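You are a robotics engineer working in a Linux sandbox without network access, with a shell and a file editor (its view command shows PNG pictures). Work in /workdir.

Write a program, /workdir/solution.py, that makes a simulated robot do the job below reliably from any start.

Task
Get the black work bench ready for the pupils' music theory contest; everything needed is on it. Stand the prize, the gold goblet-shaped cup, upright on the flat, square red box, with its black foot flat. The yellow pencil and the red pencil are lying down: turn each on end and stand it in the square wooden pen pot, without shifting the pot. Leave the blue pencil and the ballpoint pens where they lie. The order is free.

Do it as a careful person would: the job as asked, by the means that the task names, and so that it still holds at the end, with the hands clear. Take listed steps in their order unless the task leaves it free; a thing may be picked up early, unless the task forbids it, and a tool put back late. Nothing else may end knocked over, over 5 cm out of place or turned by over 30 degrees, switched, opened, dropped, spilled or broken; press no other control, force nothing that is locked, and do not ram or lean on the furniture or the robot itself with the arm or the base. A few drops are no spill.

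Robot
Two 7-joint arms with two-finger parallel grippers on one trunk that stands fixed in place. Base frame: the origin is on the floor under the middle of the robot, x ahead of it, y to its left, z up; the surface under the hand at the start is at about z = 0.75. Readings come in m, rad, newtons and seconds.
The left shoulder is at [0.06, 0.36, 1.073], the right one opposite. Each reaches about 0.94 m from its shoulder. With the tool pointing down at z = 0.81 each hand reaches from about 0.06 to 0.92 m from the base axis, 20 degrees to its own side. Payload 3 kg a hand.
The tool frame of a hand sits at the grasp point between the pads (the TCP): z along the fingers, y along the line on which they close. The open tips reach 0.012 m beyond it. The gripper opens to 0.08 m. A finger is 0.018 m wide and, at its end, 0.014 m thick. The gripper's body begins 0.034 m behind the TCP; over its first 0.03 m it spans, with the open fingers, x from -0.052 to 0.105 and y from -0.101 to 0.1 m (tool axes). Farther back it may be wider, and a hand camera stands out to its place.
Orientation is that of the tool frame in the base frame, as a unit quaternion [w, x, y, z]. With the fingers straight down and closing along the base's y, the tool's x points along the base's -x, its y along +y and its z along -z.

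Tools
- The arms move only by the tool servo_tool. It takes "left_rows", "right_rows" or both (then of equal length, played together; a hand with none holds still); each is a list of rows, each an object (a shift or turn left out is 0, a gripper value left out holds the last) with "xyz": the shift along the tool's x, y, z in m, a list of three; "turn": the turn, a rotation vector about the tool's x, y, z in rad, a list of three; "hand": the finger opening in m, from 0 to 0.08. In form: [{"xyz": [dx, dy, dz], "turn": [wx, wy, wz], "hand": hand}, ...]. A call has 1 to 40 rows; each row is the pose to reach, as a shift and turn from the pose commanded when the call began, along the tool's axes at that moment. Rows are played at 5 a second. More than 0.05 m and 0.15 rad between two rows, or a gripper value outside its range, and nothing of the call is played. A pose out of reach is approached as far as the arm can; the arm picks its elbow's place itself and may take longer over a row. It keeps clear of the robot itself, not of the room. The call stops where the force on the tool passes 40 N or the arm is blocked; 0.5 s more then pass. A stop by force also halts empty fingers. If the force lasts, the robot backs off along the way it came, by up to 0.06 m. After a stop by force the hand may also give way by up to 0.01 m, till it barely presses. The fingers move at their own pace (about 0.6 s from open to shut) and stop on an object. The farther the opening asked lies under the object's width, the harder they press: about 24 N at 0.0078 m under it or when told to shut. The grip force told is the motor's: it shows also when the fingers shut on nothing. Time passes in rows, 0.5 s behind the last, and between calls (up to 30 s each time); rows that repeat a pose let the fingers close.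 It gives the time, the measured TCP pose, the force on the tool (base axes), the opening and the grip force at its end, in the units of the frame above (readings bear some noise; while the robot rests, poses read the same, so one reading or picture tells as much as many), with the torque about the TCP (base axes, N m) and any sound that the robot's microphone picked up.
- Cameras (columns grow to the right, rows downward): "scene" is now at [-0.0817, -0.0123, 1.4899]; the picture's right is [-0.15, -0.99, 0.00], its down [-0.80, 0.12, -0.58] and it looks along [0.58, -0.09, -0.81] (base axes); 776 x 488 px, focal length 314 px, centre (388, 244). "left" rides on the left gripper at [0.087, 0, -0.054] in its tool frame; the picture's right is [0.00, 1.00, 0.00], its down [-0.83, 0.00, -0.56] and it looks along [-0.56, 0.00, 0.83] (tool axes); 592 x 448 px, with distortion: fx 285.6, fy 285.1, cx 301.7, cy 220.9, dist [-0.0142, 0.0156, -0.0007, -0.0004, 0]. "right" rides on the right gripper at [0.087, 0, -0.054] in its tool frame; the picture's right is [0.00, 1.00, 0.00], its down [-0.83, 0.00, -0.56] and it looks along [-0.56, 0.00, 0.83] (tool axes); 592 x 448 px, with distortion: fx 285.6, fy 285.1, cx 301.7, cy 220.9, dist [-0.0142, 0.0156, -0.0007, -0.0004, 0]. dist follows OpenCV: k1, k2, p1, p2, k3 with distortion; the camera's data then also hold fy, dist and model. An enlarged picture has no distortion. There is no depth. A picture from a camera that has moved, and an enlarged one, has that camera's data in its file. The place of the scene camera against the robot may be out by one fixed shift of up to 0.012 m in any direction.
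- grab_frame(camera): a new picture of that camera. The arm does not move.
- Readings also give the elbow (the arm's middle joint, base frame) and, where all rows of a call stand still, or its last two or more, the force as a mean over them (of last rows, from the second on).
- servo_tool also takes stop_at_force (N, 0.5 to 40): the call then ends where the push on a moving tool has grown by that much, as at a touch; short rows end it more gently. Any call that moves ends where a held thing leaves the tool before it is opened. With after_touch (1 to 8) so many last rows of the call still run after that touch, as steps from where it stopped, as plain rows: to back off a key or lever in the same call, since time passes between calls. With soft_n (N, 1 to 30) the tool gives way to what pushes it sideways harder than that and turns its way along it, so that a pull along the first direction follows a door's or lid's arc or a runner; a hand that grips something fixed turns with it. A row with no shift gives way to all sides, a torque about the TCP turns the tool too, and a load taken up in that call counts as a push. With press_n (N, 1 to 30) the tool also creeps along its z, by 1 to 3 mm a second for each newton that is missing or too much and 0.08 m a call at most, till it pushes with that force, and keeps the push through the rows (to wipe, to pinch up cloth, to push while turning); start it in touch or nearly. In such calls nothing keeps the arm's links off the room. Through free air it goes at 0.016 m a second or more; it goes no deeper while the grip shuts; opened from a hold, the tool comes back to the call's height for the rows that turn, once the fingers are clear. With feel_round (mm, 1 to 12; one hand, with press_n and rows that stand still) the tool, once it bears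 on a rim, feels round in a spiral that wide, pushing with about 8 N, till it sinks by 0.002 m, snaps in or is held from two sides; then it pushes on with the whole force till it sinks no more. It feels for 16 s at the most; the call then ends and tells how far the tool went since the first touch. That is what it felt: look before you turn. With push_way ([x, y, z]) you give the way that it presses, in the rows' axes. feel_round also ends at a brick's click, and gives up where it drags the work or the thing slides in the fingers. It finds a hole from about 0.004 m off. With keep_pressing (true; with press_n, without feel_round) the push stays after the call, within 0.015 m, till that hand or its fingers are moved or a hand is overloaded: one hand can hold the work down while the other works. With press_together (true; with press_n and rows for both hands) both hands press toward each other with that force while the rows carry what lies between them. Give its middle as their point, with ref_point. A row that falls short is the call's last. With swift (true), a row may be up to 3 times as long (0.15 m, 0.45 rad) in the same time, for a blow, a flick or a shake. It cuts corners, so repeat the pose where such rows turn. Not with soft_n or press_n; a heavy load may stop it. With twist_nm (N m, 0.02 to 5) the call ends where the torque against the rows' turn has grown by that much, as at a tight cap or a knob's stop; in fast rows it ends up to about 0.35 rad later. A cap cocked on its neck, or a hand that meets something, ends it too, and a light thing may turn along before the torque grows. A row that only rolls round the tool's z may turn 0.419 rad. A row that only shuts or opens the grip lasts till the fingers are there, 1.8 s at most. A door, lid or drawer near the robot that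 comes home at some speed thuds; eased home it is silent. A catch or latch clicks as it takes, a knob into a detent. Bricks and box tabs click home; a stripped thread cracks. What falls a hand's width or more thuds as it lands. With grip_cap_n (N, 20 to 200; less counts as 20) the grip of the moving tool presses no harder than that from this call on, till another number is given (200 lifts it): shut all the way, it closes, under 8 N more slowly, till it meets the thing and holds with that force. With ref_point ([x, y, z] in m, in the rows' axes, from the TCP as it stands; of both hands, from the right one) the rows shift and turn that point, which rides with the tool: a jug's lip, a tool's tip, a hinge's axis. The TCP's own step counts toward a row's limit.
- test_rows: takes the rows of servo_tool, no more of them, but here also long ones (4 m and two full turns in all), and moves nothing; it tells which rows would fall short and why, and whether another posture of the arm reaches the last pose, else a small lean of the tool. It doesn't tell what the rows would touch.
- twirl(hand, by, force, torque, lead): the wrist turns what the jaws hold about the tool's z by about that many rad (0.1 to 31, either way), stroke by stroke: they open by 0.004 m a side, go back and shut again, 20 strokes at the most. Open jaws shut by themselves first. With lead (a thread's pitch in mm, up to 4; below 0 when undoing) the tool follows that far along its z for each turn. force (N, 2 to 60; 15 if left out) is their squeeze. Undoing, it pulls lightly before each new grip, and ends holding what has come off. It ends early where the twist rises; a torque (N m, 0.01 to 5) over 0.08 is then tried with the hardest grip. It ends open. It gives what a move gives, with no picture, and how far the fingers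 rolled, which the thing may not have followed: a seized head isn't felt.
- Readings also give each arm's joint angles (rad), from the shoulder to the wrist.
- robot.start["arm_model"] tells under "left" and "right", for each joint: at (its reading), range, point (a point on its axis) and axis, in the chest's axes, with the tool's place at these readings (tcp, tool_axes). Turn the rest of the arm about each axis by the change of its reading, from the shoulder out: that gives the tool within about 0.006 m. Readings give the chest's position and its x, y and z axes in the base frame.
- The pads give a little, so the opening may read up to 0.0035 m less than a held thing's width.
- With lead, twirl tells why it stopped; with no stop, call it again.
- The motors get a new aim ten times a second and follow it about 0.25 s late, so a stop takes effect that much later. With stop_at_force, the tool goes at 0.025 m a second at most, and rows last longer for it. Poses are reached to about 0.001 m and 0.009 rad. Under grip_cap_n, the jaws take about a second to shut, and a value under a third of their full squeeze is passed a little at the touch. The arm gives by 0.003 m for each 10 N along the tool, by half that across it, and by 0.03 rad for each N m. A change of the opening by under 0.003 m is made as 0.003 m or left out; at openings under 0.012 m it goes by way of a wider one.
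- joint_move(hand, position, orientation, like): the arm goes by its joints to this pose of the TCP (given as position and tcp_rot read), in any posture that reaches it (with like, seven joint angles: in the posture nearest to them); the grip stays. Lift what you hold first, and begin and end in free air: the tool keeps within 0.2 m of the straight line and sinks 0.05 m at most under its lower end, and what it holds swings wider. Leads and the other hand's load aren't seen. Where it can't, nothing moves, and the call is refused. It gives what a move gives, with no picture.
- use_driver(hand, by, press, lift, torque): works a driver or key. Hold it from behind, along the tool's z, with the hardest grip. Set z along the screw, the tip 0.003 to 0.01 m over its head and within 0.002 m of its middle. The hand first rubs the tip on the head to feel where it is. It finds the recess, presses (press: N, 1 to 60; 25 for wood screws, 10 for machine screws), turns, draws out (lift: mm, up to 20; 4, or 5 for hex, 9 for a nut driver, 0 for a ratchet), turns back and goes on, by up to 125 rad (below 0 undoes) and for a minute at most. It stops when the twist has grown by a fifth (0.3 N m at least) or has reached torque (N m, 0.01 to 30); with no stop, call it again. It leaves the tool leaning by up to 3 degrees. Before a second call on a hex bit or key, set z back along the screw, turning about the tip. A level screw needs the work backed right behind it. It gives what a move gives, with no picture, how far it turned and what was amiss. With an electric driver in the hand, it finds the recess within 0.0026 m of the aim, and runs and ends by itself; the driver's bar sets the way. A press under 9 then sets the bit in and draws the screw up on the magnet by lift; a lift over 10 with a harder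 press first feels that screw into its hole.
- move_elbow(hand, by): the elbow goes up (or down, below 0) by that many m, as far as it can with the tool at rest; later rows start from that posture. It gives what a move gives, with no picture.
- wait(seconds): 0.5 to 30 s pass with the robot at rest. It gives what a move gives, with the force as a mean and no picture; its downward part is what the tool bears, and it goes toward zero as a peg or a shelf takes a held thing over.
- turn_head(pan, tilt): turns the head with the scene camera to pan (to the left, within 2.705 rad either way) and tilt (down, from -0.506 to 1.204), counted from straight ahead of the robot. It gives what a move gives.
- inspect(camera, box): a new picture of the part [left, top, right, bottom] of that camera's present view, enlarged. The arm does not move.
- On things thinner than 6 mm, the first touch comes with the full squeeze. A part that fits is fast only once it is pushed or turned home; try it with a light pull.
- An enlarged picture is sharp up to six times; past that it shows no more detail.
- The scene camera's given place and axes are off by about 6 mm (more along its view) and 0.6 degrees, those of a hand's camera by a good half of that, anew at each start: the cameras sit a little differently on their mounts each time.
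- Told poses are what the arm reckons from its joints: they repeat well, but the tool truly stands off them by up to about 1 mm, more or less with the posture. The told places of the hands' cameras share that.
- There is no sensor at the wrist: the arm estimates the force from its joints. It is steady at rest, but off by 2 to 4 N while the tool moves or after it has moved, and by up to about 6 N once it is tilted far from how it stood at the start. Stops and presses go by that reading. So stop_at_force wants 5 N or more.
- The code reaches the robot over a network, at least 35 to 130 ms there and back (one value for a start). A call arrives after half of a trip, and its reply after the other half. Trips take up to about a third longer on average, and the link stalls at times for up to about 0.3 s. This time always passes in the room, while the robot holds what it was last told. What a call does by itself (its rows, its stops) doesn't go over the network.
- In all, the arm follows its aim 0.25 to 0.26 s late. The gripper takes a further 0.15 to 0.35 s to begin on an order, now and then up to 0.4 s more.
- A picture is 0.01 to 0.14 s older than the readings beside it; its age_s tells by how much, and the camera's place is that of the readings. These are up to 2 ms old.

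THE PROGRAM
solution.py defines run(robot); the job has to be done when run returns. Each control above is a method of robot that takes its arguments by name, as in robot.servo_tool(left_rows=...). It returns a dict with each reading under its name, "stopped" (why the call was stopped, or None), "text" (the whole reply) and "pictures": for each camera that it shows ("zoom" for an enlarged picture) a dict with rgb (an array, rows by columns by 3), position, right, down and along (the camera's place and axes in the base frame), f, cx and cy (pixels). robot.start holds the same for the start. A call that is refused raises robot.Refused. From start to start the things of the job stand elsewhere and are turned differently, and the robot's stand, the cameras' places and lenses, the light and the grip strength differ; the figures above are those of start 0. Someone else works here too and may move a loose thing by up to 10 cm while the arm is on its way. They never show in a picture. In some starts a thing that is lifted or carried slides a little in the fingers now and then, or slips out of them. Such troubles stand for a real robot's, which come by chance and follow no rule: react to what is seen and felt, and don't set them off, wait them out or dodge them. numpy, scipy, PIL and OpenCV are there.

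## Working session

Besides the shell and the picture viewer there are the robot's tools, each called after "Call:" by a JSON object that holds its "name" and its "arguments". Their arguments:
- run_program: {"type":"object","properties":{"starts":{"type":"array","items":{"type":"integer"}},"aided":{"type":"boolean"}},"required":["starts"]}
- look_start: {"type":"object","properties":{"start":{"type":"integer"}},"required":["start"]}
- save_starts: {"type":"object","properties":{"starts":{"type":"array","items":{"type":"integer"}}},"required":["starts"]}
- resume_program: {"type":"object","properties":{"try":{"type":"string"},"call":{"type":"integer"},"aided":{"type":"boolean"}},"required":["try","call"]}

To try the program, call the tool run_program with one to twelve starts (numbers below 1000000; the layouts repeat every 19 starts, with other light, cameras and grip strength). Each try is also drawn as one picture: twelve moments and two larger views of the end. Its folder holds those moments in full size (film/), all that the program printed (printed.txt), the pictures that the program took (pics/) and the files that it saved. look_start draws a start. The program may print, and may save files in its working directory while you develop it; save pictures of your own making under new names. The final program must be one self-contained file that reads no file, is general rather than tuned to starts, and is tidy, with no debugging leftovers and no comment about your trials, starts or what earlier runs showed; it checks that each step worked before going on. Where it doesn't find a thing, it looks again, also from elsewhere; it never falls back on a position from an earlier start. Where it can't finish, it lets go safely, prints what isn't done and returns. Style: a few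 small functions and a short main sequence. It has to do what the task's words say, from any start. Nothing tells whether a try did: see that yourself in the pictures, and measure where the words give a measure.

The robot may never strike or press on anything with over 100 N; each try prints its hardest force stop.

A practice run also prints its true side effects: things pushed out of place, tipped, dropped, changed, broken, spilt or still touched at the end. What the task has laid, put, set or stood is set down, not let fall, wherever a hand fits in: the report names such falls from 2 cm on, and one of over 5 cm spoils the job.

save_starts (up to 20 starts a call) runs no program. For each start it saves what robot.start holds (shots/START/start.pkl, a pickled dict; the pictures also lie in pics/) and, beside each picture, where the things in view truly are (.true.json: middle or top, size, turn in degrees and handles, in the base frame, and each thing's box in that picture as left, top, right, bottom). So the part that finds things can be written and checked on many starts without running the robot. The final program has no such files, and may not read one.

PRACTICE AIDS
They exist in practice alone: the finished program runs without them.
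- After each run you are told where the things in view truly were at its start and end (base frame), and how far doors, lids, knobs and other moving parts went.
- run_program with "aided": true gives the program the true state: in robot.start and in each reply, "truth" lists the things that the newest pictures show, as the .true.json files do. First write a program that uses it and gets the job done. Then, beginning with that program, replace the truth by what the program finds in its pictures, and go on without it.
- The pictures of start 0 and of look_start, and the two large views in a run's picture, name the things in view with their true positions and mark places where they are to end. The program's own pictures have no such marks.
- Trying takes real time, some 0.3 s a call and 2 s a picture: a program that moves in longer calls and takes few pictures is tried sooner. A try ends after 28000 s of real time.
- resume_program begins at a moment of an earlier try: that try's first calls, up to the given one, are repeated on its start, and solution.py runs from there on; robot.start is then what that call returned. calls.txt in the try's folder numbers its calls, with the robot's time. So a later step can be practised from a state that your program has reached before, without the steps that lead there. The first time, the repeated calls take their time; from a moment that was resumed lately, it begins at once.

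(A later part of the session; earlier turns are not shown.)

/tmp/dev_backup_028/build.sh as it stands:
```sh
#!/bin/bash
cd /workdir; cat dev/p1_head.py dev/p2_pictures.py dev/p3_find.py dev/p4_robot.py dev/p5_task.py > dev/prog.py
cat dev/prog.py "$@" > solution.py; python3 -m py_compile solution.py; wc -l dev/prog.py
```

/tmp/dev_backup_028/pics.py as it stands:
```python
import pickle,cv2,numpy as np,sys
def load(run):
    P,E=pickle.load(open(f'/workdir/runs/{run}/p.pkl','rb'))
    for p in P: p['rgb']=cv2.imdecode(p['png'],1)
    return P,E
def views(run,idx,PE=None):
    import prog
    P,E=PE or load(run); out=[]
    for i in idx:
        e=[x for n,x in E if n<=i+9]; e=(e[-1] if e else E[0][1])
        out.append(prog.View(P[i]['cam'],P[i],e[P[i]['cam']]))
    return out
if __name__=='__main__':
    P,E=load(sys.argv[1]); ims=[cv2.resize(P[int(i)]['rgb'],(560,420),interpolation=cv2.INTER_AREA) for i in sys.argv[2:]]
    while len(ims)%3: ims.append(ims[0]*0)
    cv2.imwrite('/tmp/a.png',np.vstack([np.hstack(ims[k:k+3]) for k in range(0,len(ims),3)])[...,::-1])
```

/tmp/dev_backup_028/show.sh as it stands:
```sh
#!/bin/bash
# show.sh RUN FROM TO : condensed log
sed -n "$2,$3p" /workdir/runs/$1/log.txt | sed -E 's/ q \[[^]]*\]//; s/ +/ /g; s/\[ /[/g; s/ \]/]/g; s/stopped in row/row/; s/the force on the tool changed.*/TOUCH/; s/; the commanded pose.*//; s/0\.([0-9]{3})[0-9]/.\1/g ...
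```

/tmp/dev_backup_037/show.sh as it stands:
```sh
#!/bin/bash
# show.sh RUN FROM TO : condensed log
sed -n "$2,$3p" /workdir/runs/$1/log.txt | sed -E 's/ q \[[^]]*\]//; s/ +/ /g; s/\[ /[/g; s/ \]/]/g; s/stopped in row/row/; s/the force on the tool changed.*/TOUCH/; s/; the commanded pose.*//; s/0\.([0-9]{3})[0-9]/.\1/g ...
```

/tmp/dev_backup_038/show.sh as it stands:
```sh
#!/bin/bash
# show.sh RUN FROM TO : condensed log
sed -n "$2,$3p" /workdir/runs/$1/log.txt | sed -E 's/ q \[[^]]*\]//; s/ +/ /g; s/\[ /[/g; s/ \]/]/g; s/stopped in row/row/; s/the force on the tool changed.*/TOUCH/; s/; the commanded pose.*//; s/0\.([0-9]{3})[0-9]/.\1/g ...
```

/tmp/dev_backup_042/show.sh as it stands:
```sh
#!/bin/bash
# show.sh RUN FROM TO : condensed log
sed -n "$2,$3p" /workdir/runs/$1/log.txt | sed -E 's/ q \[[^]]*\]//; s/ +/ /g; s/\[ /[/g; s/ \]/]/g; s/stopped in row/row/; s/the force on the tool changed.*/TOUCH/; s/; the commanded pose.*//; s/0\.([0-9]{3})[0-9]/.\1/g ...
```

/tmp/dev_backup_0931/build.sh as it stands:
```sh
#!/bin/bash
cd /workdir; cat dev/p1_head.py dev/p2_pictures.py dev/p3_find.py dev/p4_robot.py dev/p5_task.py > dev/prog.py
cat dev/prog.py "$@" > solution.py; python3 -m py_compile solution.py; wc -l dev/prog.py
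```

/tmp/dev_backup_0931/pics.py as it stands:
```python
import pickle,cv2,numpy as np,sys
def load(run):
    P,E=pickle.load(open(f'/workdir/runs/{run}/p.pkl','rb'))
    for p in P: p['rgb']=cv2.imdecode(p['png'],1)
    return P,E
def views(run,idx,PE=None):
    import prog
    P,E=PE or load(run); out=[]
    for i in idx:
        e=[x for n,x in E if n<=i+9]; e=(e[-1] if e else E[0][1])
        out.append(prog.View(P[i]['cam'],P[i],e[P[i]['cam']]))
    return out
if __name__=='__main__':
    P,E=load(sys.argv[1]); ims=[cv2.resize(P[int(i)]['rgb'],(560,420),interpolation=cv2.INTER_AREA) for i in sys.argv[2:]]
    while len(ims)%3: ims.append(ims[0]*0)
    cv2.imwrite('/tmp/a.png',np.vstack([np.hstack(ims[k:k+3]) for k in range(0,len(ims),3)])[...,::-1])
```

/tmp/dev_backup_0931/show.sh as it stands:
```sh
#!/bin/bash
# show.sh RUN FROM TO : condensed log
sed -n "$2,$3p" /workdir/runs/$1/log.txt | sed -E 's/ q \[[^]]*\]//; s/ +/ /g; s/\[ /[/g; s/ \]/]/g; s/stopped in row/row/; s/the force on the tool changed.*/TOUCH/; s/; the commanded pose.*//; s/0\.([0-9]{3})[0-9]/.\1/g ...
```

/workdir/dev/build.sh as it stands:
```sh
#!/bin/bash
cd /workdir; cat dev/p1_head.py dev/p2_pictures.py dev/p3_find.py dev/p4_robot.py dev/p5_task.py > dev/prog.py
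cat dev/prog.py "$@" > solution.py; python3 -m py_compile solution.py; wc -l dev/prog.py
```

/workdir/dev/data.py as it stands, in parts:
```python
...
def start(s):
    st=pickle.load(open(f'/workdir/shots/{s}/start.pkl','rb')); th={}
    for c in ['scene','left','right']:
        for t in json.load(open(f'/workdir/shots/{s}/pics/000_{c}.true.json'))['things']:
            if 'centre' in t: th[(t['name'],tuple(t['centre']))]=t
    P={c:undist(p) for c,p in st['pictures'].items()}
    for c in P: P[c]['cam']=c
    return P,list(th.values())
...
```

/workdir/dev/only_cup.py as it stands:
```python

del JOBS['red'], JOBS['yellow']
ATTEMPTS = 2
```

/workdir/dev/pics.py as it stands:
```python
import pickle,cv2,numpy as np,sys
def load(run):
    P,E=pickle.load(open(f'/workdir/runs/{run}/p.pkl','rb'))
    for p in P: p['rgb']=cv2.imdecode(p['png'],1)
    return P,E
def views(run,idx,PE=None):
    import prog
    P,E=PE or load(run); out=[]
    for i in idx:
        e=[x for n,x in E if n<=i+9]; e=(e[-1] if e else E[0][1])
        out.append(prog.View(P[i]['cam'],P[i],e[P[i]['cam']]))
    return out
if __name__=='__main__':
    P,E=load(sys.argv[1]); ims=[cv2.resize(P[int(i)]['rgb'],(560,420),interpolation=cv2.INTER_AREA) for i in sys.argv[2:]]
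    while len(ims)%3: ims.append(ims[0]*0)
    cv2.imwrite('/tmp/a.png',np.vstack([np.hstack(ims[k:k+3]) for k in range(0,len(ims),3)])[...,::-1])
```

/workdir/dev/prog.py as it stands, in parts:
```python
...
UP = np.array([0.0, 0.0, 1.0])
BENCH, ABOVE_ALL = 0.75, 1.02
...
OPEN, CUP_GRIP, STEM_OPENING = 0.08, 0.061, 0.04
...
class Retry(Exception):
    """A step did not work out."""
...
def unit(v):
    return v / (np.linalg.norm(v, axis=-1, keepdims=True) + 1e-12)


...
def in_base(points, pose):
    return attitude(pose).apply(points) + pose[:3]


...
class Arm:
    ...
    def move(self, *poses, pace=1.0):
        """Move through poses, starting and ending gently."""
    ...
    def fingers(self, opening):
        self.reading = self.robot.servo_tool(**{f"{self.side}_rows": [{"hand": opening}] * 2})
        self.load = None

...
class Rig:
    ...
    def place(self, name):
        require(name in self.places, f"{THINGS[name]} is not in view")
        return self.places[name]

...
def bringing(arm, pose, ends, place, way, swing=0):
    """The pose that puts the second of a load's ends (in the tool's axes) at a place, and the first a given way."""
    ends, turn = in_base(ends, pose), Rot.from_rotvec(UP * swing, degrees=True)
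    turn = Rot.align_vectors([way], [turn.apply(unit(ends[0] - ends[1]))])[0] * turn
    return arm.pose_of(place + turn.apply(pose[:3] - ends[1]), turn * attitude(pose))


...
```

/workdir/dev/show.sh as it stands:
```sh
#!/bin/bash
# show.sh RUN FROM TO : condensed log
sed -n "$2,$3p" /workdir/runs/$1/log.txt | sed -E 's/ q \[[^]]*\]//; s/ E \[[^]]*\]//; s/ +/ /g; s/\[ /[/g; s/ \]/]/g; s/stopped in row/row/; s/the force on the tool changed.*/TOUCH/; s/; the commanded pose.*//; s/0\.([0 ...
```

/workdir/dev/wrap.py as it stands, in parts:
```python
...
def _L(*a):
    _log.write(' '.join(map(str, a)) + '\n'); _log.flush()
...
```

```bash
cd /workdir && dev/show.sh 051_start90011 8 80 | grep -v "see .* \(yellow\|red\)" | cut -c1-150
```

```text
12 96.9 l 0 [0.66 .359 1.1295] [-90.1 4.9 -0.2] F [0.3, 0.4, 2.0] w .079 0.1 
13 98.2 l 3 [0.66 .360 1.13] [-90.1 4.9 -0.1] F [0.8, 0.9, 1.0] w .079 0.1 
15 102.1 r 15 [.519 -.149 1.1301] [0.2 5. 0.1] F [2.5, -1.0, -1.9] w .068 21.9 
17 105.8 r 15 [.679 -.159 1.1006] [79.8 -30. -0.1] F [-0.3, 1.1, -1.6] w .068 22.5 
19 109.6 r 15 [.760 -.139 1.1199] [165. -30.1 -0.1] F [1.2, -1.7, -3.0] w .068 21.9 
REFUSED joint_move it found no way there; nothing moved
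21 113.2 r 14 [.660 -.360 1.1297] [90.4 4.6 -0.3] F [2.7, -0.4, -2.3] w .068 22.4 
CAL {'left': [-2, 0, -4, 5, 1, 7], 'right': [-2, 3, 3, 7, -2, -4], 'scene': [-1, 3, -5, -11, -2, 3]}
 see 8 pot [0.539 .030 0.795] yaw 90.2 77/44/65/42/77/0/-1/-6/86 0.5s
 see 8 box [.481 -.269 0.767] yaw 90.7 19/16/15/78/39/75/2/63/64 ERR [-2. 1. 0.] 0/0 0.5s
 see 8 cup NONE 14/10/14/14/19/14/5/10/28
PRINT While placing the cup: the cup is not in view
24 125.1 l 0 [0.66 .360 1.13] [-90.1 4.9 -0.1] F [0.2, 0.1, 0.0] w .079 0.1 
REFUSED joint_move it found no way there; nothing moved
25 126.4 r 3 [.659 -.360 1.1307] [89.9 5.4 0.4] F [2.3, 0.5, -2.3] w .068 21.9 
26 129.9 l 15 [.520 .149 1.1298] [0.2 5. -0.2] F [1.5, 2.0, -0.4] w .079 0.0 
28 133.7 l 15 [0.68 .159 1.1005] [-80.1 -30.1 -0.] F [0.6, 0.1, 1.5] w .079 0.1 
30 137.4 l 15 [.760 .140 1.1199] [-165. -30.1 -0.1] F [-0.9, 1.8, -0.7] w .079 0.1 
32 140.0 l 0 [.660 .359 1.1296] [-90.1 5. -0.2] F [0.9, 0.2, 1.4] w .079 0.0 
34 143.8 r 15 [.521 -0.149 1.1289] [-0. 5.2 -0.2] F [1.2, -0.5, -1.8] w .068 21.9 
36 147.7 r 15 [.680 -.160 1.0998] [79.7 -29.6 -0.2] F [-0.6, 1.2, -1.2] w .068 21.8 
38 151.4 r 15 [.759 -.139 1.1195] [165. -29.7 0.3] F [2.1, -1.5, -4.7] w .068 22.1 
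REFUSED joint_move it found no way there; nothing moved
40 155.0 r 14 [.660 -.360 1.1303] [90.2 4.8 0.1] F [2.3, 0.8, -2.7] w .068 21.8 
CAL {'left': [-2, 0, -3, 4, 2, 7], 'right': [-3, 3, 4, 7, -3, -5], 'scene': [-1, 3, -4, -10, -2, 3]}
 see 17 pot [.539 .030 0.795] yaw 90.2 72/41/71/43/77/0/-1/-4/87 0.2s
 see 17 box [.481 -.269 0.767] yaw 90.8 19/16/16/74/37/73/1/64/65 ERR [-2. 1. 0.] 0/0 0.2s
 see 17 cup NONE 31/20/19/27/-5/6/12/11/17
PRINT While placing the cup: the cup is not in view
43 167.2 l 0 [.659 .359 1.13] [-90.1 4.9 -0.1] F [0.6, 1.0, 1.4] w .079 0.1 
REFUSED joint_move it found no way there; nothing moved
44 168.4 r 3 [.660 -.360 1.1302] [89.8 5.3 0.] F [0.6, 0.8, -2.3] w .068 22.1 
45 172.0 l 15 [.520 0.15 1.1302] [-0.1 5.2 0.1] F [1.3, 1.6, 0.6] w .079 0.1 
47 175.7 l 15 [.680 .160 1.0991] [-79.8 -29.7 -0.1] F [0.3, -0.1, 0.7] w .079 0.0 
49 179.4 l 15 [.759 .139 1.1204] [-164.8 -29.8 -0.1] F [0.0, 1.0, -0.4] w .079 0.0 
51 182.0 l 0 [.660 .359 1.1298] [-90. 4.9 0.] F [0.4, 0.9, 1.4] w .079 0.0 
53 185.8 r 15 [.519 -.150 1.1292] [0.3 5. -0.2] F [0.9, -2.3, -3.7] w .068 21.8 
55 189.5 r 15 [.680 -.160 1.1004] [79.6 -29.9 -0.2] F [1.4, 0.5, -2.0] w .068 22.3 
57 193.4 r 15 [.759 -.140 1.1192] [164.9 -29.7 -0.1] F [0.9, -2.0, -2.4] w .068 22.0 
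REFUSED joint_move it found no way there; nothing moved
59 197.0 r 14 [0.661 -.360 1.1302] [90.2 4.9 -0.1] F [1.4, -1.1, -3.8] w .068 22.1 
CAL {'left': [-2, 0, -4, 5, 1, 6], 'right': [-3, 4, 3, 5, -3, -5], 'scene': [-2, 4, -4, -12, -3, 3]}
 see 26 pot [.539 .030 0.795] yaw 90.2 74/44/76/47/77/0/-1/-3/87 0.2s
 see 26 box [.481 -.269 0.767] yaw 90.9 18/16/16/73/37/72/0/63/65 ERR [-2. 1. 0.] 0/0 0.2s
 see 26 cup NONE 18/2/-1/2/28/16/0/23/28
PRINT Not in place: the cup
cpu 37.008368170000004 calls 61 pics 27
```

```bash
cd /workdir && grep -c REFUSED runs/0[234]*/log.txt | grep -v ":0" | head; cat > dev/topple.py <<'E'

# ---- stress test: tip the cup over once, to exercise the recovery
_fetch = fetch_cup; _topple = [1]
def fetch_cup(rig, arm):
    _fetch(rig, arm)
    if _topple[0]:
        _topple[0] -= 1
        seed = int(abs(rig.robot.start['pictures']['scene']['f']) * 1e4 + rig.robot.start['pictures']['left']['cx'] * 1e3)
        rng = np.random.default_rng(seed); sole = in_base(arm.load_ends, arm.pose)[1]
        for _ in range(99):
            a = rng.uniform(0, 2 * np.pi)
            if sole[0] + 0.17 * np.cos(a) > rig.place('pot')[0] - 0.2: break
        way = unit(UP + 0.45 * np.array([np.cos(a), np.sin(a), 0]))
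        swing = (np.degrees(a) + 90) % 180 - 90
        arm.move(bringing(arm, arm.pose, arm.load_ends, np.r_[sole[:2], BENCH + 0.022], way, swing), pace=0.6)
        _L('TOPPLE', round(np.degrees(a))); arm.fingers(OPEN)
        raise Retry('toppled toward %d' % np.degrees(a))
E
sed -i 's/ATTEMPTS = 2/ATTEMPTS = 3/' dev/only_cup.py; dev/build.sh dev/wrap.py dev/only_cup.py dev/topple.py
```

```text
runs/023_start25/log.txt:1
runs/026_start25/log.txt:1
runs/035_start5/log.txt:1
runs/036_start24/log.txt:1
runs/036_start5/log.txt:1
1014 dev/prog.py
```

Call:
{"name": "run_program", "arguments": {"starts": [0,1,2,3], "aided": true}}

```text
start 0: the program ran to its end; ended at 238 s after 156 calls; force stops 0; side effects: none; picture: runs/052_start0/film.png
truly, at the start (base frame, m): cup trophy middle [0.576, -0.12, 0.85], turned 92.0 degrees; medal box middle [0.609, -0.304, 0.767], turned -135.0 degrees; pencil middle [0.76, 0.202, 0.754], turned -6.0 degrees; pencil middle [0.76, 0.167, 0.754], turned -2.0 degrees; pen pot middle [0.59, 0.08, 0.795], turned 0.0 degrees; pencil middle [0.76, 0.132, 0.754], turned 2.0 degrees; battery tester test key middle [0.713, -0.17, 0.774], slid to -0.0 (shut 0.0, open 0.003); mobile phone home key middle [0.716, -0.307, 0.759], slid to -0.0 (shut 0.0, open 0.001); air conditioner remote battery cover middle [0.704, -0.01, 0.78], turned to 0.0 degrees (shut 0.0, open 115.0); battery tester middle [0.748, -0.17, 0.761], turned -90.0 degrees; air conditioner remote cooler key middle [0.752, 0.006, 0.774], slid to -0.0 (shut 0.0, open 0.003); air conditioner remote warmer key middle [0.776, 0.006, 0.774], slid to -0.0 (shut 0.0, open 0.003); label printer power key middle [0.724, -0.444, 0.776], slid to -0.0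 (shut 0.0, open 0.003); air conditioner remote power key middle [0.8, 0.006, 0.774], slid to -0.0 (shut 0.0, open 0.003); air conditioner remote timer key middle [0.752, -0.026, 0.774], slid to -0.0 (shut 0.0, open 0.003); mobile phone middle [0.78, -0.3, 0.754], turned -84.0 degrees
truly, at the end (base frame, m): cup trophy middle [0.61, -0.293, 0.885], turned 120.0 degrees; medal box middle [0.609, -0.304, 0.767], turned -135.0 degrees; pencil middle [0.76, 0.202, 0.754], turned -6.0 degrees; pencil middle [0.76, 0.167, 0.754], turned -2.0 degrees; label printer power key middle [0.724, -0.444, 0.776], slid to -0.0 (shut 0.0, open 0.003); label printer letter z key middle [0.749, -0.442, 0.776], slid to -0.0 (shut 0.0, open 0.003); label printer letter a key middle [0.767, -0.437, 0.776], slid to -0.0 (shut 0.0, open 0.003); label printer letter x key middle [0.749, -0.459, 0.776], slid to -0.0 (shut 0.0, open 0.003); mobile phone home key middle [0.716, -0.307, 0.759], slid to -0.0 (shut 0.0, open 0.001); label printer letter s key middle [0.767, -0.454, 0.776], slid to -0.0 (shut 0.0, open 0.003); label printer letter q key middle [0.785, -0.432, 0.776], slid to -0.0 (shut 0.0, open 0.003); label printer clear key middle [0.724, -0.49, 0.776], slid to -0.0 (shut 0.0, open 0.003); label printer letter w key middle [0.785, -0.449, 0.776], slid to -0.0 (shut 0.0, open 0.003); mobile phone middle [0.78, -0.3, 0.754], turned -84.0 degrees; battery tester test key middle [0.713, -0.17, 0.774], slid to -0.0 (shut 0.0, open 0.003); label printer battery cover middle [0.851, -0.455, 0.782], turned to 0.0 degrees (shut 0.0, open 115.0)
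truly, parts that move: battery tester test key slides from 0 (shut) to 3 (open) mm: -0 at the start, -0 to -0 on the way, -0 at the end; mobile phone home key slides from 0 (shut) to 1 (open) mm: -0 at the start, -0 to -0 on the way, -0 at the end; air conditioner remote battery cover turns from 0 (shut) to 115 (open) degrees: 0 at the start, 0 to 0 on the way, 0 at the end; air conditioner remote cooler key slides from 0 (shut) to 3 (open) mm: -0 at the start, -0 to -0 on the way, -0 at the end; air conditioner remote warmer key slides from 0 (shut) to 3 (open) mm: -0 at the start, -0 to -0 on the way, -0 at the end; label printer power key slides from 0 (shut) to 3 (open) mm: -0 at the start, -0 to -0 on the way, -0 at the end; air conditioner remote power key slides from 0 (shut) to 3 (open) mm: -0 at the start, -0 to -0 on the way, -0 at the end; air conditioner remote timer key slides from 0 (shut) to 3 (open) mm: -0 at the start, -0 to -0 on the way, -0 at the end
72s While placing the cup: the right hand fell short
145s While placing the cup: stopped in row 14 (right hand): the held thing left the tool; the commanded pose is now
237s All in place.

start 1: the program ran to its end; ended at 160 s after 95 calls; force stops 0; side effects: none; picture: runs/052_start1/film.png
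truly, at the start (base frame, m): cup trophy middle [0.494, -0.011, 0.85], turned -154.0 degrees; medal box middle [0.541, -0.335, 0.767], turned 4.0 degrees; pencil middle [0.76, 0.252, 0.754], turned -6.0 degrees; pencil middle [0.76, 0.217, 0.754], turned -2.0 degrees; battery tester test key middle [0.713, -0.12, 0.774], slid to -0.0 (shut 0.0, open 0.003); pen pot middle [0.59, 0.13, 0.795], turned 0.0 degrees; battery tester middle [0.748, -0.12, 0.761], turned -90.0 degrees; battery tester bay spring middle [0.78, -0.095, 0.768], slid to -0.0 (shut 0.0, open 0.003); mobile phone home key middle [0.716, -0.257, 0.759], slid to -0.0 (shut 0.0, open 0.001); air conditioner remote battery cover middle [0.704, 0.04, 0.78], turned to 0.0 degrees (shut 0.0, open 115.0); mobile phone middle [0.78, -0.25, 0.754], turned -84.0 degrees; air conditioner remote timer key middle [0.752, 0.024, 0.774], slid to -0.0 (shut 0.0, open 0.003); air conditioner remote swing key middle [0.776, 0.024, 0.774], slid to -0.0 (shut 0.0, open 0.003); air conditioner remote mode key middle [0.8, 0.024, 0.774], slid to -0.0 (shut 0.0, open 0.003); air conditioner remote cooler key middle [0.752, 0.056, 0.774], slid to -0.0 (shut 0.0, open 0.003); air conditioner remote warmer key middle [0.776, 0.056, 0.774], slid to -0.0 (shut 0.0, open 0.003)
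truly, at the end (base frame, m): cup trophy middle [0.538, -0.337, 0.885], turned -120.0 degrees; medal box middle [0.541, -0.335, 0.767], turned 4.0 degrees; pencil middle [0.76, 0.252, 0.754], turned -6.0 degrees; pen pot top [0.59, 0.13, 0.755], turned 0.0 degrees; pencil middle [0.76, 0.217, 0.754], turned -2.0 degrees; label printer power key middle [0.724, -0.394, 0.776], slid to -0.0 (shut 0.0, open 0.003); label printer letter z key middle [0.749, -0.392, 0.776], slid to -0.0 (shut 0.0, open 0.003); label printer letter x key middle [0.749, -0.409, 0.776], slid to -0.0 (shut 0.0, open 0.003); label printer clear key middle [0.724, -0.44, 0.776], slid to -0.0 (shut 0.0, open 0.003); label printer letter a key middle [0.767, -0.387, 0.776], slid to -0.0 (shut 0.0, open 0.003); label printer letter c key middle [0.749, -0.426, 0.776], slid to -0.0 (shut 0.0, open 0.003); label printer letter s key middle [0.767, -0.404, 0.776], slid to -0.0 (shut 0.0, open 0.003); label printer letter v key middle [0.749, -0.443, 0.776], slid to -0.0 (shut 0.0, open 0.003); label printer letter d key middle [0.767, -0.421, 0.776], slid to -0.0 (shut 0.0, open 0.003); label printer letter q key middle [0.785, -0.382, 0.776], slid to -0.0 (shut 0.0, open 0.003); label printer letter w key middle [0.785, -0.399, 0.776], slid to -0.0 (shut 0.0, open 0.003)
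truly, parts that move: battery tester test key slides from 0 (shut) to 3 (open) mm: -0 at the start, -0 to -0 on the way, -0 at the end; battery tester bay spring slides from 0 (shut) to 3 (open) mm: -0 at the start, -0 to -0 on the way, -0 at the end; mobile phone home key slides from 0 (shut) to 1 (open) mm: -0 at the start, -0 to -0 on the way, -0 at the end; air conditioner remote battery cover turns from 0 (shut) to 115 (open) degrees: 0 at the start, 0 to 0 on the way, 0 at the end; air conditioner remote timer key slides from 0 (shut) to 3 (open) mm: -0 at the start, -0 to -0 on the way, -0 at the end; air conditioner remote swing key slides from 0 (shut) to 3 (open) mm: -0 at the start, -0 to -0 on the way, -0 at the end; air conditioner remote mode key slides from 0 (shut) to 3 (open) mm: -0 at the start, -0 to -0 on the way, -0 at the end; air conditioner remote cooler key slides from 0 (shut) to 3 (open) mm: -0 at the start, -0 to -0 on the way, -0 at the end
74s While placing the cup: toppled toward 18
160s All in place.

start 2: the program ran to its end; ended at 160 s after 97 calls; force stops 0; side effects: none; picture: runs/052_start2/film.png
truly, at the start (base frame, m): cup trophy middle [0.625, -0.112, 0.85], turned -175.0 degrees; medal box middle [0.455, -0.067, 0.767], turned 70.0 degrees; pencil middle [0.76, 0.152, 0.754], turned -6.0 degrees; pencil middle [0.76, 0.117, 0.754], turned -2.0 degrees; pen pot middle [0.59, 0.03, 0.795], turned 0.0 degrees; battery tester test key middle [0.713, -0.22, 0.774], slid to -0.0 (shut 0.0, open 0.003); battery tester middle [0.748, -0.22, 0.761], turned -90.0 degrees; air conditioner remote battery cover middle [0.704, -0.06, 0.78], turned to 0.0 degrees (shut 0.0, open 115.0); mobile phone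 home key middle [0.716, -0.357, 0.759], slid to -0.0 (shut 0.0, open 0.001); air conditioner remote timer key middle [0.752, -0.076, 0.774], slid to -0.0 (shut 0.0, open 0.003); pencil middle [0.76, 0.082, 0.754], turned 2.0 degrees; air conditioner remote cooler key middle [0.752, -0.044, 0.774], slid to -0.0 (shut 0.0, open 0.003); air conditioner remote swing key middle [0.776, -0.076, 0.774], slid to -0.0 (shut 0.0, open 0.003); mobile phone middle [0.78, -0.35, 0.754], turned -84.0 degrees; air conditioner remote middle [0.77, -0.06, 0.761], turned -90.0 degrees; air conditioner remote warmer key middle [0.776, -0.044, 0.774], slid to -0.0 (shut 0.0, open 0.003)
truly, at the end (base frame, m): cup trophy middle [0.454, -0.067, 0.885], turned -96.0 degrees; medal box middle [0.455, -0.067, 0.767], turned 70.0 degrees; pencil middle [0.76, 0.152, 0.754], turned -6.0 degrees; pencil middle [0.76, 0.117, 0.754], turned -2.0 degrees; mobile phone home key middle [0.716, -0.357, 0.759], slid to -0.0 (shut 0.0, open 0.001); label printer power key middle [0.724, -0.494, 0.776], slid to -0.0 (shut 0.0, open 0.003); battery tester test key middle [0.713, -0.22, 0.774], slid to -0.0 (shut 0.0, open 0.003); mobile phone middle [0.78, -0.35, 0.754], turned -84.0 degrees; label printer clear key middle [0.724, -0.54, 0.776], slid to -0.0 (shut 0.0, open 0.003); battery tester middle [0.748, -0.22, 0.761], turned -90.0 degrees; battery tester bay spring middle [0.78, -0.195, 0.768], slid to -0.0 (shut 0.0, open 0.003); label printer battery cover middle [0.851, -0.505, 0.782], turned to 0.0 degrees (shut 0.0, open 115.0); headphones middle [0.622, 0.595, 0.77], turned 100.0 degrees; label printer print key middle [0.724, -0.615, 0.776], slid to -0.0 (shut 0.0, open 0.003); label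 printer middle [0.812, -0.56, 0.771], turned -90.0 degrees
truly, parts that move: battery tester test key slides from 0 (shut) to 3 (open) mm: -0 at the start, -0 to -0 on the way, -0 at the end; air conditioner remote battery cover turns from 0 (shut) to 115 (open) degrees: 0 at the start, 0 to 0 on the way, 0 at the end; mobile phone home key slides from 0 (shut) to 1 (open) mm: -0 at the start, -0 to -0 on the way, -0 at the end; air conditioner remote timer key slides from 0 (shut) to 3 (open) mm: -0 at the start, -0 to -0 on the way, -0 at the end; air conditioner remote cooler key slides from 0 (shut) to 3 (open) mm: -0 at the start, -0 to -0 on the way, -0 at the end; air conditioner remote swing key slides from 0 (shut) to 3 (open) mm: -0 at the start, -0 to -0 on the way, -0 at the end; air conditioner remote warmer key slides from 0 (shut) to 3 (open) mm: -0 at the start, -0 to -0 on the way, -0 at the end; air conditioner remote mode key slides from 0 (shut) to 3 (open) mm: -0 at the start, -0 to -0 on the way, -0 at the end
74s While placing the cup: toppled toward 85
159s All in place.

start 3: the program ran to its end; ended at 179 s after 96 calls; force stops 0; side effects: none; picture: runs/052_start3/film.png
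truly, at the start (base frame, m): cup trophy middle [0.576, -0.104, 0.85], turned -153.0 degrees; medal box middle [0.508, -0.267, 0.767], turned 85.0 degrees; pencil middle [0.76, 0.152, 0.754], turned -6.0 degrees; pencil middle [0.76, 0.117, 0.754], turned -2.0 degrees; pen pot middle [0.59, 0.03, 0.795], turned 0.0 degrees; pencil middle [0.76, 0.082, 0.754], turned 2.0 degrees; battery tester test key middle [0.713, -0.22, 0.774], slid to -0.0 (shut 0.0, open 0.003); air conditioner remote battery cover middle [0.704, -0.06, 0.78], turned to 0.0 degrees (shut 0.0, open 115.0); battery tester middle [0.748, -0.22, 0.761], turned -90.0 degrees; air conditioner remote timer key middle [0.752, -0.076, 0.774], slid to -0.0 (shut 0.0, open 0.003); mobile phone home key middle [0.716, -0.357, 0.759], slid to -0.0 (shut 0.0, open 0.001); pencil eraser middle [0.92, 0.12, 0.756], turned 20.0 degrees; air conditioner remote cooler key middle [0.752, -0.044, 0.774], slid to -0.0 (shut 0.0, open 0.003); air conditioner remote warmer key middle [0.776, -0.044, 0.774], slid to -0.0 (shut 0.0, open 0.003); air conditioner remote swing key middle [0.776, -0.076, 0.774], slid to -0.0 (shut 0.0, open 0.003); air conditioner remote power key middle [0.8, -0.044, 0.774], slid to -0.0 (shut 0.0, open 0.003)
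truly, at the end (base frame, m): cup trophy middle [0.506, -0.263, 0.885], turned 115.0 degrees; medal box middle [0.508, -0.267, 0.767], turned 85.0 degrees; pencil middle [0.76, 0.152, 0.754], turned -6.0 degrees; pencil middle [0.76, 0.117, 0.754], turned -2.0 degrees; mobile phone home key middle [0.752, -0.36, 0.76], slid to -0.0 (shut 0.0, open 0.001); label printer power key middle [0.724, -0.494, 0.776], slid to -0.0 (shut 0.0, open 0.003); battery tester test key middle [0.713, -0.22, 0.774], slid to -0.0 (shut 0.0, open 0.003); label printer clear key middle [0.724, -0.54, 0.776], slid to -0.0 (shut 0.0, open 0.003); battery tester middle [0.748, -0.22, 0.761], turned -90.0 degrees; mobile phone middle [0.815, -0.357, 0.754], turned -87.0 degrees; battery tester bay spring middle [0.78, -0.195, 0.768], slid to -0.0 (shut 0.0, open 0.003); label printer battery cover middle [0.851, -0.505, 0.782], turned to 0.0 degrees (shut 0.0, open 115.0); headphones middle [0.622, 0.595, 0.77], turned 100.0 degrees; label printer print key middle [0.724, -0.615, 0.776], slid to -0.0 (shut 0.0, open 0.003); label printer middle [0.812, -0.56, 0.771], turned -90.0 degrees
truly, parts that move: battery tester test key slides from 0 (shut) to 3 (open) mm: -0 at the start, -0 to -0 on the way, -0 at the end; air conditioner remote battery cover turns from 0 (shut) to 115 (open) degrees: 0 at the start, 0 to 0 on the way, 0 at the end; air conditioner remote timer key slides from 0 (shut) to 3 (open) mm: -0 at the start, -0 to -0 on the way, -0 at the end; mobile phone home key slides from 0 (shut) to 1 (open) mm: -0 at the start, -0 to -0 on the way, -0 at the end; air conditioner remote cooler key slides from 0 (shut) to 3 (open) mm: -0 at the start, -0 to -0 on the way, -0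 at the end; air conditioner remote warmer key slides from 0 (shut) to 3 (open) mm: -0 at the start, -0 to -0 on the way, -0 at the end; air conditioner remote swing key slides from 0 (shut) to 3 (open) mm: -0 at the start, -0 to -0 on the way, -0 at the end; air conditioner remote power key slides from 0 (shut) to 3 (open) mm: -0 at the start, -0 to -0 on the way, -0 at the end
78s While placing the cup: toppled toward 272
179s All in place.
```

```bash
cd /workdir && for s in 0 1; do echo == $s; dev/show.sh 052_start$s 20 400 | grep -v "see .* \(yellow\|red\|pot\|box\)\|^[0-9]* [0-9.]* l \|CAL\|1\.[01][0-9]*\] \[.* w .0[78]" | cut -c1-140; done
```

```text
== 0
26 52.1 r 2 [.659 -.360 1.1302] [89.8 4.9 0.2] F [0.2, -1.0, 0.4] w 0.08 0.0 
27 55.9 r 16 [.576 -.119 1.0007] [0. 0. -0.1] F [0.0, -0.7, 0.6] w 0.08 0.1 
 see 11 cup [.576 -.120 0.85] lean 0 hd 0 ERR [0. -1. 0.] 92/0 0.1s
31 60.9 r 17 [.576 -.121 .926] [0.1 -0. -0.1] F [-0.2, -1.0, 0.5] w 0.08 0.0 7 
 see 14 cup [.578 -.120 0.85] lean 0 hd 0 ERR [3. -0. 0.] 92/0 0.1s
35 63.8 r 2 [.576 -.121 .925] [0.1 0. 0.1] F [-0.9, -0.7, 0.1] w .068 24.2 
36 65.7 r 3 [.576 -.121 .938] [0.1 0. 0.1] F [-1.4, -0.5, -4.1] w .068 23.5 
37 68.0 r 6 [.585 -.180 .942] [0.1 0. 0.1] F [-1.8, -0.3, -2.2] w .071 24.2 
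38 69.6 r 5 [.586 -.180 .977] [0.1 0. 0.2] F [-0.6, -0.4, -4.1] w .071 24.1 
39 72.4 r 11 [.524 -.209 .938] [24.8 24.7 -0.2] F [-6.3, 2.0, 17.7] w .071 23.9 
PRINT While placing the cup: the right hand fell short
40 74.4 r 6 [.521 -.210 .990] [24.7 24.3 -0.1] F [-2.2, 0.3, -3.7] w .070 25.1 
41 77.9 r 19 [.521 -.210 0.938] [24.8 24.2 -0.1] F [-0.6, -0.7, -4.3] w .070 24.0 7 row 14 (right hand): TOUCH
42 79.0 r 6 [.521 -.211 0.938] [24.6 24.2 -0.2] F [-1.1, -0.2, -4.7] w .070 24.3 7 row 2 (right hand): TOUCH
43 80.2 r 2 [.522 -.211 0.938] [24.8 24.2 -0.1] F [-2.2, 0.6, -1.9] w 0.08 0.1 
46 84.5 r 9 [.522 -0.211 1.1204] [24.8 24.2 -0.1] F [-2.0, -0.1, -1.1] w 0.08 0.1 
47 87.0 r 0 [.659 -.360 1.1302] [89.8 5. 0.2] F [-1.3, -0.1, -0.3] w 0.08 0.1 
48 88.2 r 3 [0.66 -.359 1.1299] [90.4 5.1 -0.4] F [-1.3, -1.1, 0.2] w 0.08 0.0 
58 107.2 r 15 [.520 -.149 1.1299] [-0.1 4.9 -0.3] F [0.0, -0.8, 0.1] w 0.08 0.1 
60 111.0 r 15 [.680 -.160 1.0998] [79.9 -29.8 0.5] F [-1.5, -1.2, 0.3] w 0.08 0.0 
62 114.7 r 15 [.760 -.139 1.1203] [165.2 -30.3 -0.2] F [-2.4, -1.2, -0.2] w 0.08 0.0 
64 117.4 r 0 [.660 -.359 1.1295] [90.1 5.1 -0.1] F [-0.3, -0.8, -0.1] w 0.08 0.1 
 see 23 cup [.466 -.234 .782] lean 91 hd -150 2/2/1/43/44/52/40/68/80 ERR [-2. -2. -0.] 121/89 2.7s
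67 test 0 right hand would fall short: row 4, 5, 6, 7, 8, 9, 10, 11, 12, 13, 14, 15, 16 (row 4: the arm would meet the robot's body; short b
68 test 0 right hand would fall short: row 4, 5, 6, 7, 8, 9, 10, 11, 12, 13, 14, 15, 16 (row 4: the arm would meet the robot's body; short b
69 test 0 right hand would fall short: row 5, 6, 7, 8, 9, 10, 11, 12, 13, 14, 15 (row 5: the arm would meet the robot's body; short by 0.048
70 test 0 right hand would fall short: row 5 (row 5: joint 4 at its end (1 is at the shoulder); short by 0.006 m and 0.0 rad; another postur
71 test 0 right hand would fall short: row 8, 9, 10, 11, 12, 24, 25, 26, 27, 28 (row 8: joint 4 at its end (1 is at the shoulder); short by 
72 test 0 ok
73 test 0 right hand would fall short: row 4, 5, 6, 7, 8, 9, 10, 11, 12, 13, 14, 15, 16 (row 4: the arm would meet the robot's body; short b
74 test 0 right hand would fall short: row 4, 5, 6, 7, 8, 9, 10, 11, 12, 13, 14, 15, 16 (row 4: the arm would meet the robot's body; short b
75 test 0 right hand would fall short: row 5, 6, 7, 8, 9, 10, 11, 12, 13, 14, 15 (row 5: the arm would meet the robot's body; short by 0.048
76 test 0 right hand would fall short: row 5 (row 5: joint 4 at its end (1 is at the shoulder); short by 0.006 m and 0.0 rad; another postur
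77 test 0 right hand would fall short: row 8, 9, 10, 11, 12, 24, 25, 26, 27, 28 (row 8: joint 4 at its end (1 is at the shoulder); short by 
78 test 0 ok
79 128.3 r 2 [.660 -.360 1.1298] [90.2 5. -0.2] F [0.0, -0.8, 0.2] w 0.08 0.0 
80 132.7 r 19 [.389 -.278 .863] [30.1 15.9 0.1] F [0.1, 0.6, 0.2] w 0.08 0.1 
 see 26 cup [.469 -.233 .782] lean 90 hd -149 ERR [2. -0. -1.] 121/89 0.2s
84 134.7 r 3 [0.394 -.278 .863] [30.5 14.7 0.2] F [-1.1, -0.8, 0.1] w 0.08 0.0 
85 139.0 r 17 [.393 -.278 .789] [30.6 14.5 -0.] F [-1.9, 0.4, 1.4] w 0.08 0.0 7 
 see 29 cup [.469 -.234 0.782] lean 90 hd -150 ERR [2. -1. -1.] 121/89 0.3s
89 141.3 r 2 [.393 -.278 .789] [31.2 14.6 -0.] F [-0.9, 0.3, 2.0] w .070 22.6 
90 144.6 r 29 [0.436 -.253 .910] [30.6 -24.5 0.5] F [-0.4, -0.5, 0.2] w .060 0.1 row 14 (right hand): the held thing left the tool
PRINT While placing the cup: row 14 (right hand): the held thing left the tool
91 145.9 r 2 [.436 -.253 .910] [30.6 -24.5 0.5] F [-0.3, -0.6, 0.2] w 0.08 0.1 
94 150.3 r 9 [.435 -.253 1.1204] [30.7 -24.5 0.5] F [-1.2, -0.7, 2.4] w 0.08 0.0 
95 153.0 r 0 [.659 -0.36 1.1295] [90.2 4.9 -0.] F [-0.5, -1.6, -1.6] w 0.08 0.0 
96 154.2 r 3 [.659 -0.36 1.1306] [89.8 4.9 0.] F [-0.3, -1.4, -1.2] w 0.08 0.1 
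106 172.9 r 15 [.519 -.149 1.131] [-0.1 5.2 0.1] F [0.0, -0.7, 0.3] w 0.08 0.0 
108 176.7 r 15 [.680 -0.16 1.0997] [80. -29.8 0.2] F [-1.2, 0.3, 1.3] w 0.08 0.1 
110 180.4 r 15 [.759 -.139 1.1192] [165.3 -30.3 0.2] F [-2.7, -1.1, -1.2] w 0.08 0.1 
112 183.1 r 0 [.660 -0.36 1.1296] [90.1 5.2 0.2] F [0.1, -1.1, 0.7] w 0.08 0.1 
113 184.5 r 3 [.659 -.360 1.1298] [89.8 4.9 0.] F [0.6, -0.7, -0.5] w 0.08 0.0 
 see 38 cup [.470 -0.234 .783] lean 91 hd -149 ERR [-1. -1. -1.] 121/89 0.6s
116 test 0 right hand would fall short: row 4, 5, 6, 7, 8, 9, 10, 11, 12, 13, 14, 15, 16 (row 4: the arm would meet the robot's body; short 
117 test 0 right hand would fall short: row 4, 5, 6 (row 4: joint 4 at its end (1 is at the shoulder); short by 0.013 m and 0.052 rad; anoth
118 test 0 right hand would fall short: row 5, 6, 7, 8, 9, 10, 11, 12, 13, 14 (row 5: the arm would meet the robot's body; short by 0.042 m 
119 test 0 ok
120 test 0 right hand would fall short: row 4, 5, 6, 7, 8, 9, 10, 11, 12, 13, 14, 15, 16 (row 4: the arm would meet the robot's body; short 
121 test 0 right hand would fall short: row 4, 5, 6 (row 4: joint 4 at its end (1 is at the shoulder); short by 0.013 m and 0.052 rad; anoth
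122 test 0 right hand would fall short: row 5, 6, 7, 8, 9, 10, 11, 12, 13, 14 (row 5: the arm would meet the robot's body; short by 0.042 m 
123 test 0 ok
124 193.0 r 2 [.659 -.360 1.1299] [89.8 4.5 0.] F [1.1, -0.8, 0.1] w 0.08 0.0 
125 198.6 r 19 [.395 -.278 .863] [31. 31.4 0.1] F [-0.9, -1.2, 0.2] w 0.08 0.0 
 see 41 cup [.472 -.232 .783] lean 90 hd -149 ERR [1. 0. -0.] 121/89 0.2s
129 200.6 r 3 [.395 -.278 0.864] [30.9 31.6 0.1] F [-0.7, -1.5, 0.2] w 0.08 0.0 
130 201.8 r 3 [.396 -.278 .865] [31.4 29.9 0.1] F [-0.5, -0.1, -0.2] w 0.08 0.1 
131 206.2 r 18 [.397 -.277 .790] [31.1 29.5 -0.] F [-2.3, 0.1, 0.4] w 0.08 0.1 7 
 see 44 cup [.471 -.230 .786] lean 91 hd -148 ERR [1. 3. 2.] 121/89 0.2s
135 208.6 r 2 [.397 -0.278 .790] [31.1 29.5 -0.] F [-1.9, -0.1, 0.4] w .070 22.5 
136 215.4 r 29 [.561 -.174 .982] [32.5 -61.9 -1.2] F [-0.9, 0.1, 1.0] w .069 21.1 
 see 47 cup [.546 -.185 .895] lean 7 hd 37 0/49/82 ERR [1. 1. -2.] 121/8 0.2s
140 218.8 r 10 [.616 -.296 .990] [32.1 -55.5 -1.1] F [-0.9, 0.5, 0.5] w .069 21.5 
 see 50 cup [.607 -.306 .902] lean 3 hd 77 0/50/74 ERR [-0. -4. -2.] 121/2 0.2s
144 220.8 r 3 [.616 -.296 0.991] [32.2 -53. 1.7] F [-0.3, 0.7, -0.4] w .069 21.9 
145 224.0 r 21 [.617 -.296 0.973] [32.2 -53. 1.7] F [0.9, -0.3, 1.4] w .069 21.1 7 row 13 (right hand): TOUCH
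146 225.3 r 9 [.617 -0.296 .972] [32.3 -53. 1.6] F [0.9, -0.3, -0.3] w .069 21.6 7 row 4 (right hand): TOUCH
147 226.7 r 2 [0.617 -.296 .973] [32.2 -53. 1.7] F [0.9, 0.2, 2.9] w 0.08 0.4 
 see 53 cup [.611 -.291 0.885] lean 0 hd 0 ERR [1. 2. 0.] 120/0 0.1s
PRINT All in place.
cpu 32.196117641 calls 156 pics 54
== 1
 see 11 cup [.493 -.011 0.85] lean 0 hd 0 ERR [-0. -0. 0.] -154/0 0.1s
31 60.9 r 18 [.493 -0.01 .925] [-0. 0.1 -0.1] F [-0.5, -0.3, 1.4] w .080 0.1 7 
 see 14 cup [.495 -.010 0.85] lean 0 hd 0 ERR [2. 0. 0.] -154/0 0.1s
35 63.1 r 2 [.493 -.010 .925] [-0.1 -0.1 0.5] F [-0.9, -1.5, -0.1] w .068 38.6 
36 64.3 r 3 [.493 -.010 .937] [-0. -0.5 0.5] F [-1.3, 0.0, -2.4] w .068 38.8 
37 67.8 r 14 [.520 -.208 0.944] [0. 0.1 0.3] F [-0.3, -0.4, -4.4] w .068 39.0 
38 69.4 r 5 [.521 -.209 .978] [-0.1 0.1 0.5] F [0.9, -0.5, -2.3] w .068 38.5 
39 72.1 r 10 [.591 -.187 .932] [18.5 -24.4 0.4] F [-0.5, -0.8, -2.5] w .068 39.0 
TOPPLE 19
40 73.5 r 2 [.590 -.186 .932] [18.5 -24.5 0.4] F [-1.4, 0.7, 0.3] w .080 0.1 
PRINT While placing the cup: toppled toward 18
 see 23 cup [.608 -.092 0.784] lean 88 hd 60 88/75/58/64/77/81/86/59/80 ERR [1. 2. 0.] -120/89 3.0s
63 test 0 ok
64 test 0 ok
66 125.0 r 21 [.653 -.016 .866] [59.6 -28.3 -0.2] F [-1.8, -1.0, 0.7] w .080 0.1 
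 see 26 cup [.607 -.093 .781] lean 88 hd 60 ERR [1. 2. -3.] -120/89 0.2s
70 127.0 r 3 [.652 -.018 .866] [59.6 -28.5 0.3] F [0.3, -0.9, 0.6] w .080 0.0 
71 131.5 r 18 [.652 -.017 .789] [59.6 -28.3 -0.2] F [-0.1, 0.5, 0.6] w .080 0.1 7 
 see 29 cup [.607 -.093 .782] lean 88 hd 60 ERR [1. 1. -2.] -120/89 0.3s
75 133.8 r 2 [.652 -.017 .789] [59.6 -28.3 -0.2] F [-0.6, 0.2, 0.5] w .071 39.2 
76 140.0 r 28 [.555 -.184 .974] [59.3 59.9 -0.] F [-0.3, -0.6, -0.3] w .071 39.2 
 see 32 cup [.571 -.157 .889] lean 14 hd -121 54/58/90 ERR [2. 2. 3.] -120/14 0.4s
80 143.9 r 11 [.535 -.341 .991] [59.2 45.9 0.3] F [0.2, 1.4, -2.5] w .071 39.1 
 see 35 cup [.540 -.332 .902] lean 0 hd 11 66/55/92 ERR [1. 2. 2.] -121/0 0.2s
84 146.0 r 3 [.536 -.341 .991] [59.6 45.7 0.2] F [0.6, -0.6, -0.9] w .071 38.7 
85 148.9 r 21 [.535 -.341 .976] [59.6 45.7 0.2] F [0.6, 0.3, -0.3] w .071 38.3 7 row 12 (right hand): TOUCH
86 150.2 r 11 [0.535 -.341 .976] [59.6 45.7 0.] F [-0.3, 0.3, -0.8] w .071 38.9 7 row 3 (right hand): TOUCH
87 151.6 r 2 [.535 -.341 .976] [59.6 45.6 0.1] F [0.5, 0.2, 2.5] w .080 0.0 
 see 38 cup [.537 -.337 0.885] lean 0 hd 0 ERR [-0. -1. 0.] -120/0 0.1s
PRINT All in place.
cpu 24.047944475999998 calls 95 pics 39
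```

```bash
cd /workdir && cat > dev/cuplog.sh <<'E'
#!/bin/bash
n=$(grep -n "PRINT" /workdir/runs/$1/log.txt | head -1 | cut -d: -f1)
/workdir/dev/show.sh $1 $n 900 | grep -v "see .* \(yellow\|red\|pot\|box\)\|^[0-9]* [0-9.]* l \|CAL\|1\.[01][0-9]*\] \[.* w 0\?.0[78]\| test " | sed -E 's/^[0-9]+ [0-9.]+ r //; s/\(right hand\)//; s/While placing //' | cut -c1-130
E
chmod +x dev/cuplog.sh; for s in 2 3; do echo == $s; dev/cuplog.sh 052_start$s; done; cd dev; python3 - <<'E'
from pics import *
ims=[]
for run,idx in (('052_start2',(23,27,30)),('052_start3',(23,27,30))):
    P,E=load(run); ims+=[cv2.resize(P[i]['rgb'],(420,280),interpolation=cv2.INTER_AREA) for i in idx]
cv2.imwrite('/tmp/a.png',np.vstack([np.hstack(ims[k:k+3]) for k in range(0,6,3)])[...,::-1])
E
```

```text
== 2
PRINT the cup: toppled toward 85
 see 23 cup [.578 -.012 .843] lean 48 hd 88 67/-3/56/57/69/38/49/30/87 ERR [0. 1. -0.] -97/46 2.8s
19 [.579 .052 .984] [88. -2.8 0.1] F [1.2, -2.0, 3.3] w .079 0.0 
 see 26 cup [.578 -.011 0.841] lean 46 hd 89 ERR [0. 2. -3.] -97/46 0.2s
3 [.579 .051 .984] [88.5 -1.3 0.1] F [1.5, -0.8, 2.2] w .079 0.0 
18 [.579 0.052 .908] [88.5 -1.3 -0.3] F [1.6, -1.7, 3.1] w .079 0.1 7 
 see 29 cup [.578 -.011 .844] lean 46 hd 89 ERR [1. 3. 0.] -97/46 0.2s
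2 [.579 0.052 .908] [88.5 -1.3 -0.3] F [1.5, -1.8, 3.6] w .071 39.9 
16 [.577 -.086 .971] [88.4 45.1 -0.] F [3.4, -0.8, -2.7] w .071 39.7 
 see 32 cup [.577 -.085 .880] lean 1 hd 92 79/90/64 ERR [1. 0. 2.] -96/0 0.3s
3 [.577 -.086 .972] [88.3 44.9 -0.] F [1.7, -2.6, -3.9] w .071 40.0 
10 [.455 -.071 .992] [88.4 46.4 -0.1] F [2.9, -3.7, -3.7] w .071 39.9 
 see 35 cup [.456 -.066 .902] lean 1 hd -109 71/59/76 ERR [1. 1. 1.] -96/1 0.2s
3 [.454 -.070 .992] [88.4 45.9 -0.1] F [2.0, -2.3, -3.8] w .071 40.2 
21 [.454 -.069 .977] [88.4 45.9 -0.1] F [1.4, -3.9, -3.1] w .071 39.9 7 row 10 : TOUCH
11 [.454 -.069 .977] [88.5 45.8 0.] F [2.3, -2.9, -1.5] w .071 40.2 7 row 3 : TOUCH
2 [.454 -.070 .977] [88.4 45.9 0.4] F [2.3, -1.7, -0.2] w .079 0.1 
 see 38 cup [.451 -.068 0.885] lean 0 hd 0 ERR [-2. -1. 0.] -96/0 0.1s
PRINT All in place.
cpu 24.276513158 calls 97 pics 39
== 3
PRINT the cup: toppled toward 272
 see 23 cup [.624 -.277 .782] lean 88 hd -66 7/0/13/29/56/82/77/92/60 ERR [1. -0. -2.] 114/89 3.4s
31 [.659 -.358 .866] [-66.1 -43. 0.2] F [-0.9, 0.2, 1.0] w .079 0.1 
 see 26 cup [.623 -0.277 .780] lean 88 hd -66 ERR [0. -0. -3.] 114/89 0.2s
3 [.659 -.357 .866] [-66.1 -43.1 -0.3] F [-0.1, 1.1, 0.1] w .079 0.0 
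18 [0.659 -.357 .788] [-66.2 -43.4 0.4] F [0.6, -0.7, 1.4] w .079 0.1 7 
 see 29 cup [.623 -.277 .781] lean 88 hd -66 ERR [1. -1. -2.] 114/89 0.2s
2 [0.659 -.357 .788] [-66.2 -43.4 0.4] F [0.5, -1.1, 1.0] w 0.071 37.4 
28 [.582 -.182 .972] [-65.9 44.8 -0.1] F [-2.1, -0.2, -5.6] w 0.071 36.9 
 see 32 cup [.593 -.206 .886] lean 12 hd 113 19/59/118 ERR [2. -1. 1.] 114/12 0.3s
3 [.582 -.181 .987] [-65.7 44.8 -0.2] F [-0.7, -1.4, -7.4] w 0.071 37.1 
9 [.504 -.258 .991] [-66.3 33.4 0.1] F [-0.2, 2.0, -2.9] w .070 35.6 
 see 35 cup [.506 -.262 .903] lean 4 hd -70 30/58/117 ERR [2. -2. 1.] 115/4 0.2s
3 [.503 -.257 .989] [-66. 36.8 -0.2] F [-0.8, -0.3, -4.5] w .070 35.6 
21 [.504 -.257 0.973] [-66. 36.9 -0.3] F [-0.4, 0.6, -4.7] w .070 36.6 7 row 12 : TOUCH
9 [.504 -0.257 .972] [-66. 36.8 -0.2] F [-2.5, 0.7, -5.1] w .070 35.7 7 row 3 : TOUCH
2 [.504 -.257 .972] [-66. 36.8 -0.2] F [-2.1, 0.5, -3.2] w 0.08 0.1 
 see 38 cup [.506 -.263 0.885] lean 0 hd 0 ERR [0. -1. 0.] 115/0 0.1s
PRINT All in place.
cpu 25.182917508000003 calls 96 pics 39
```

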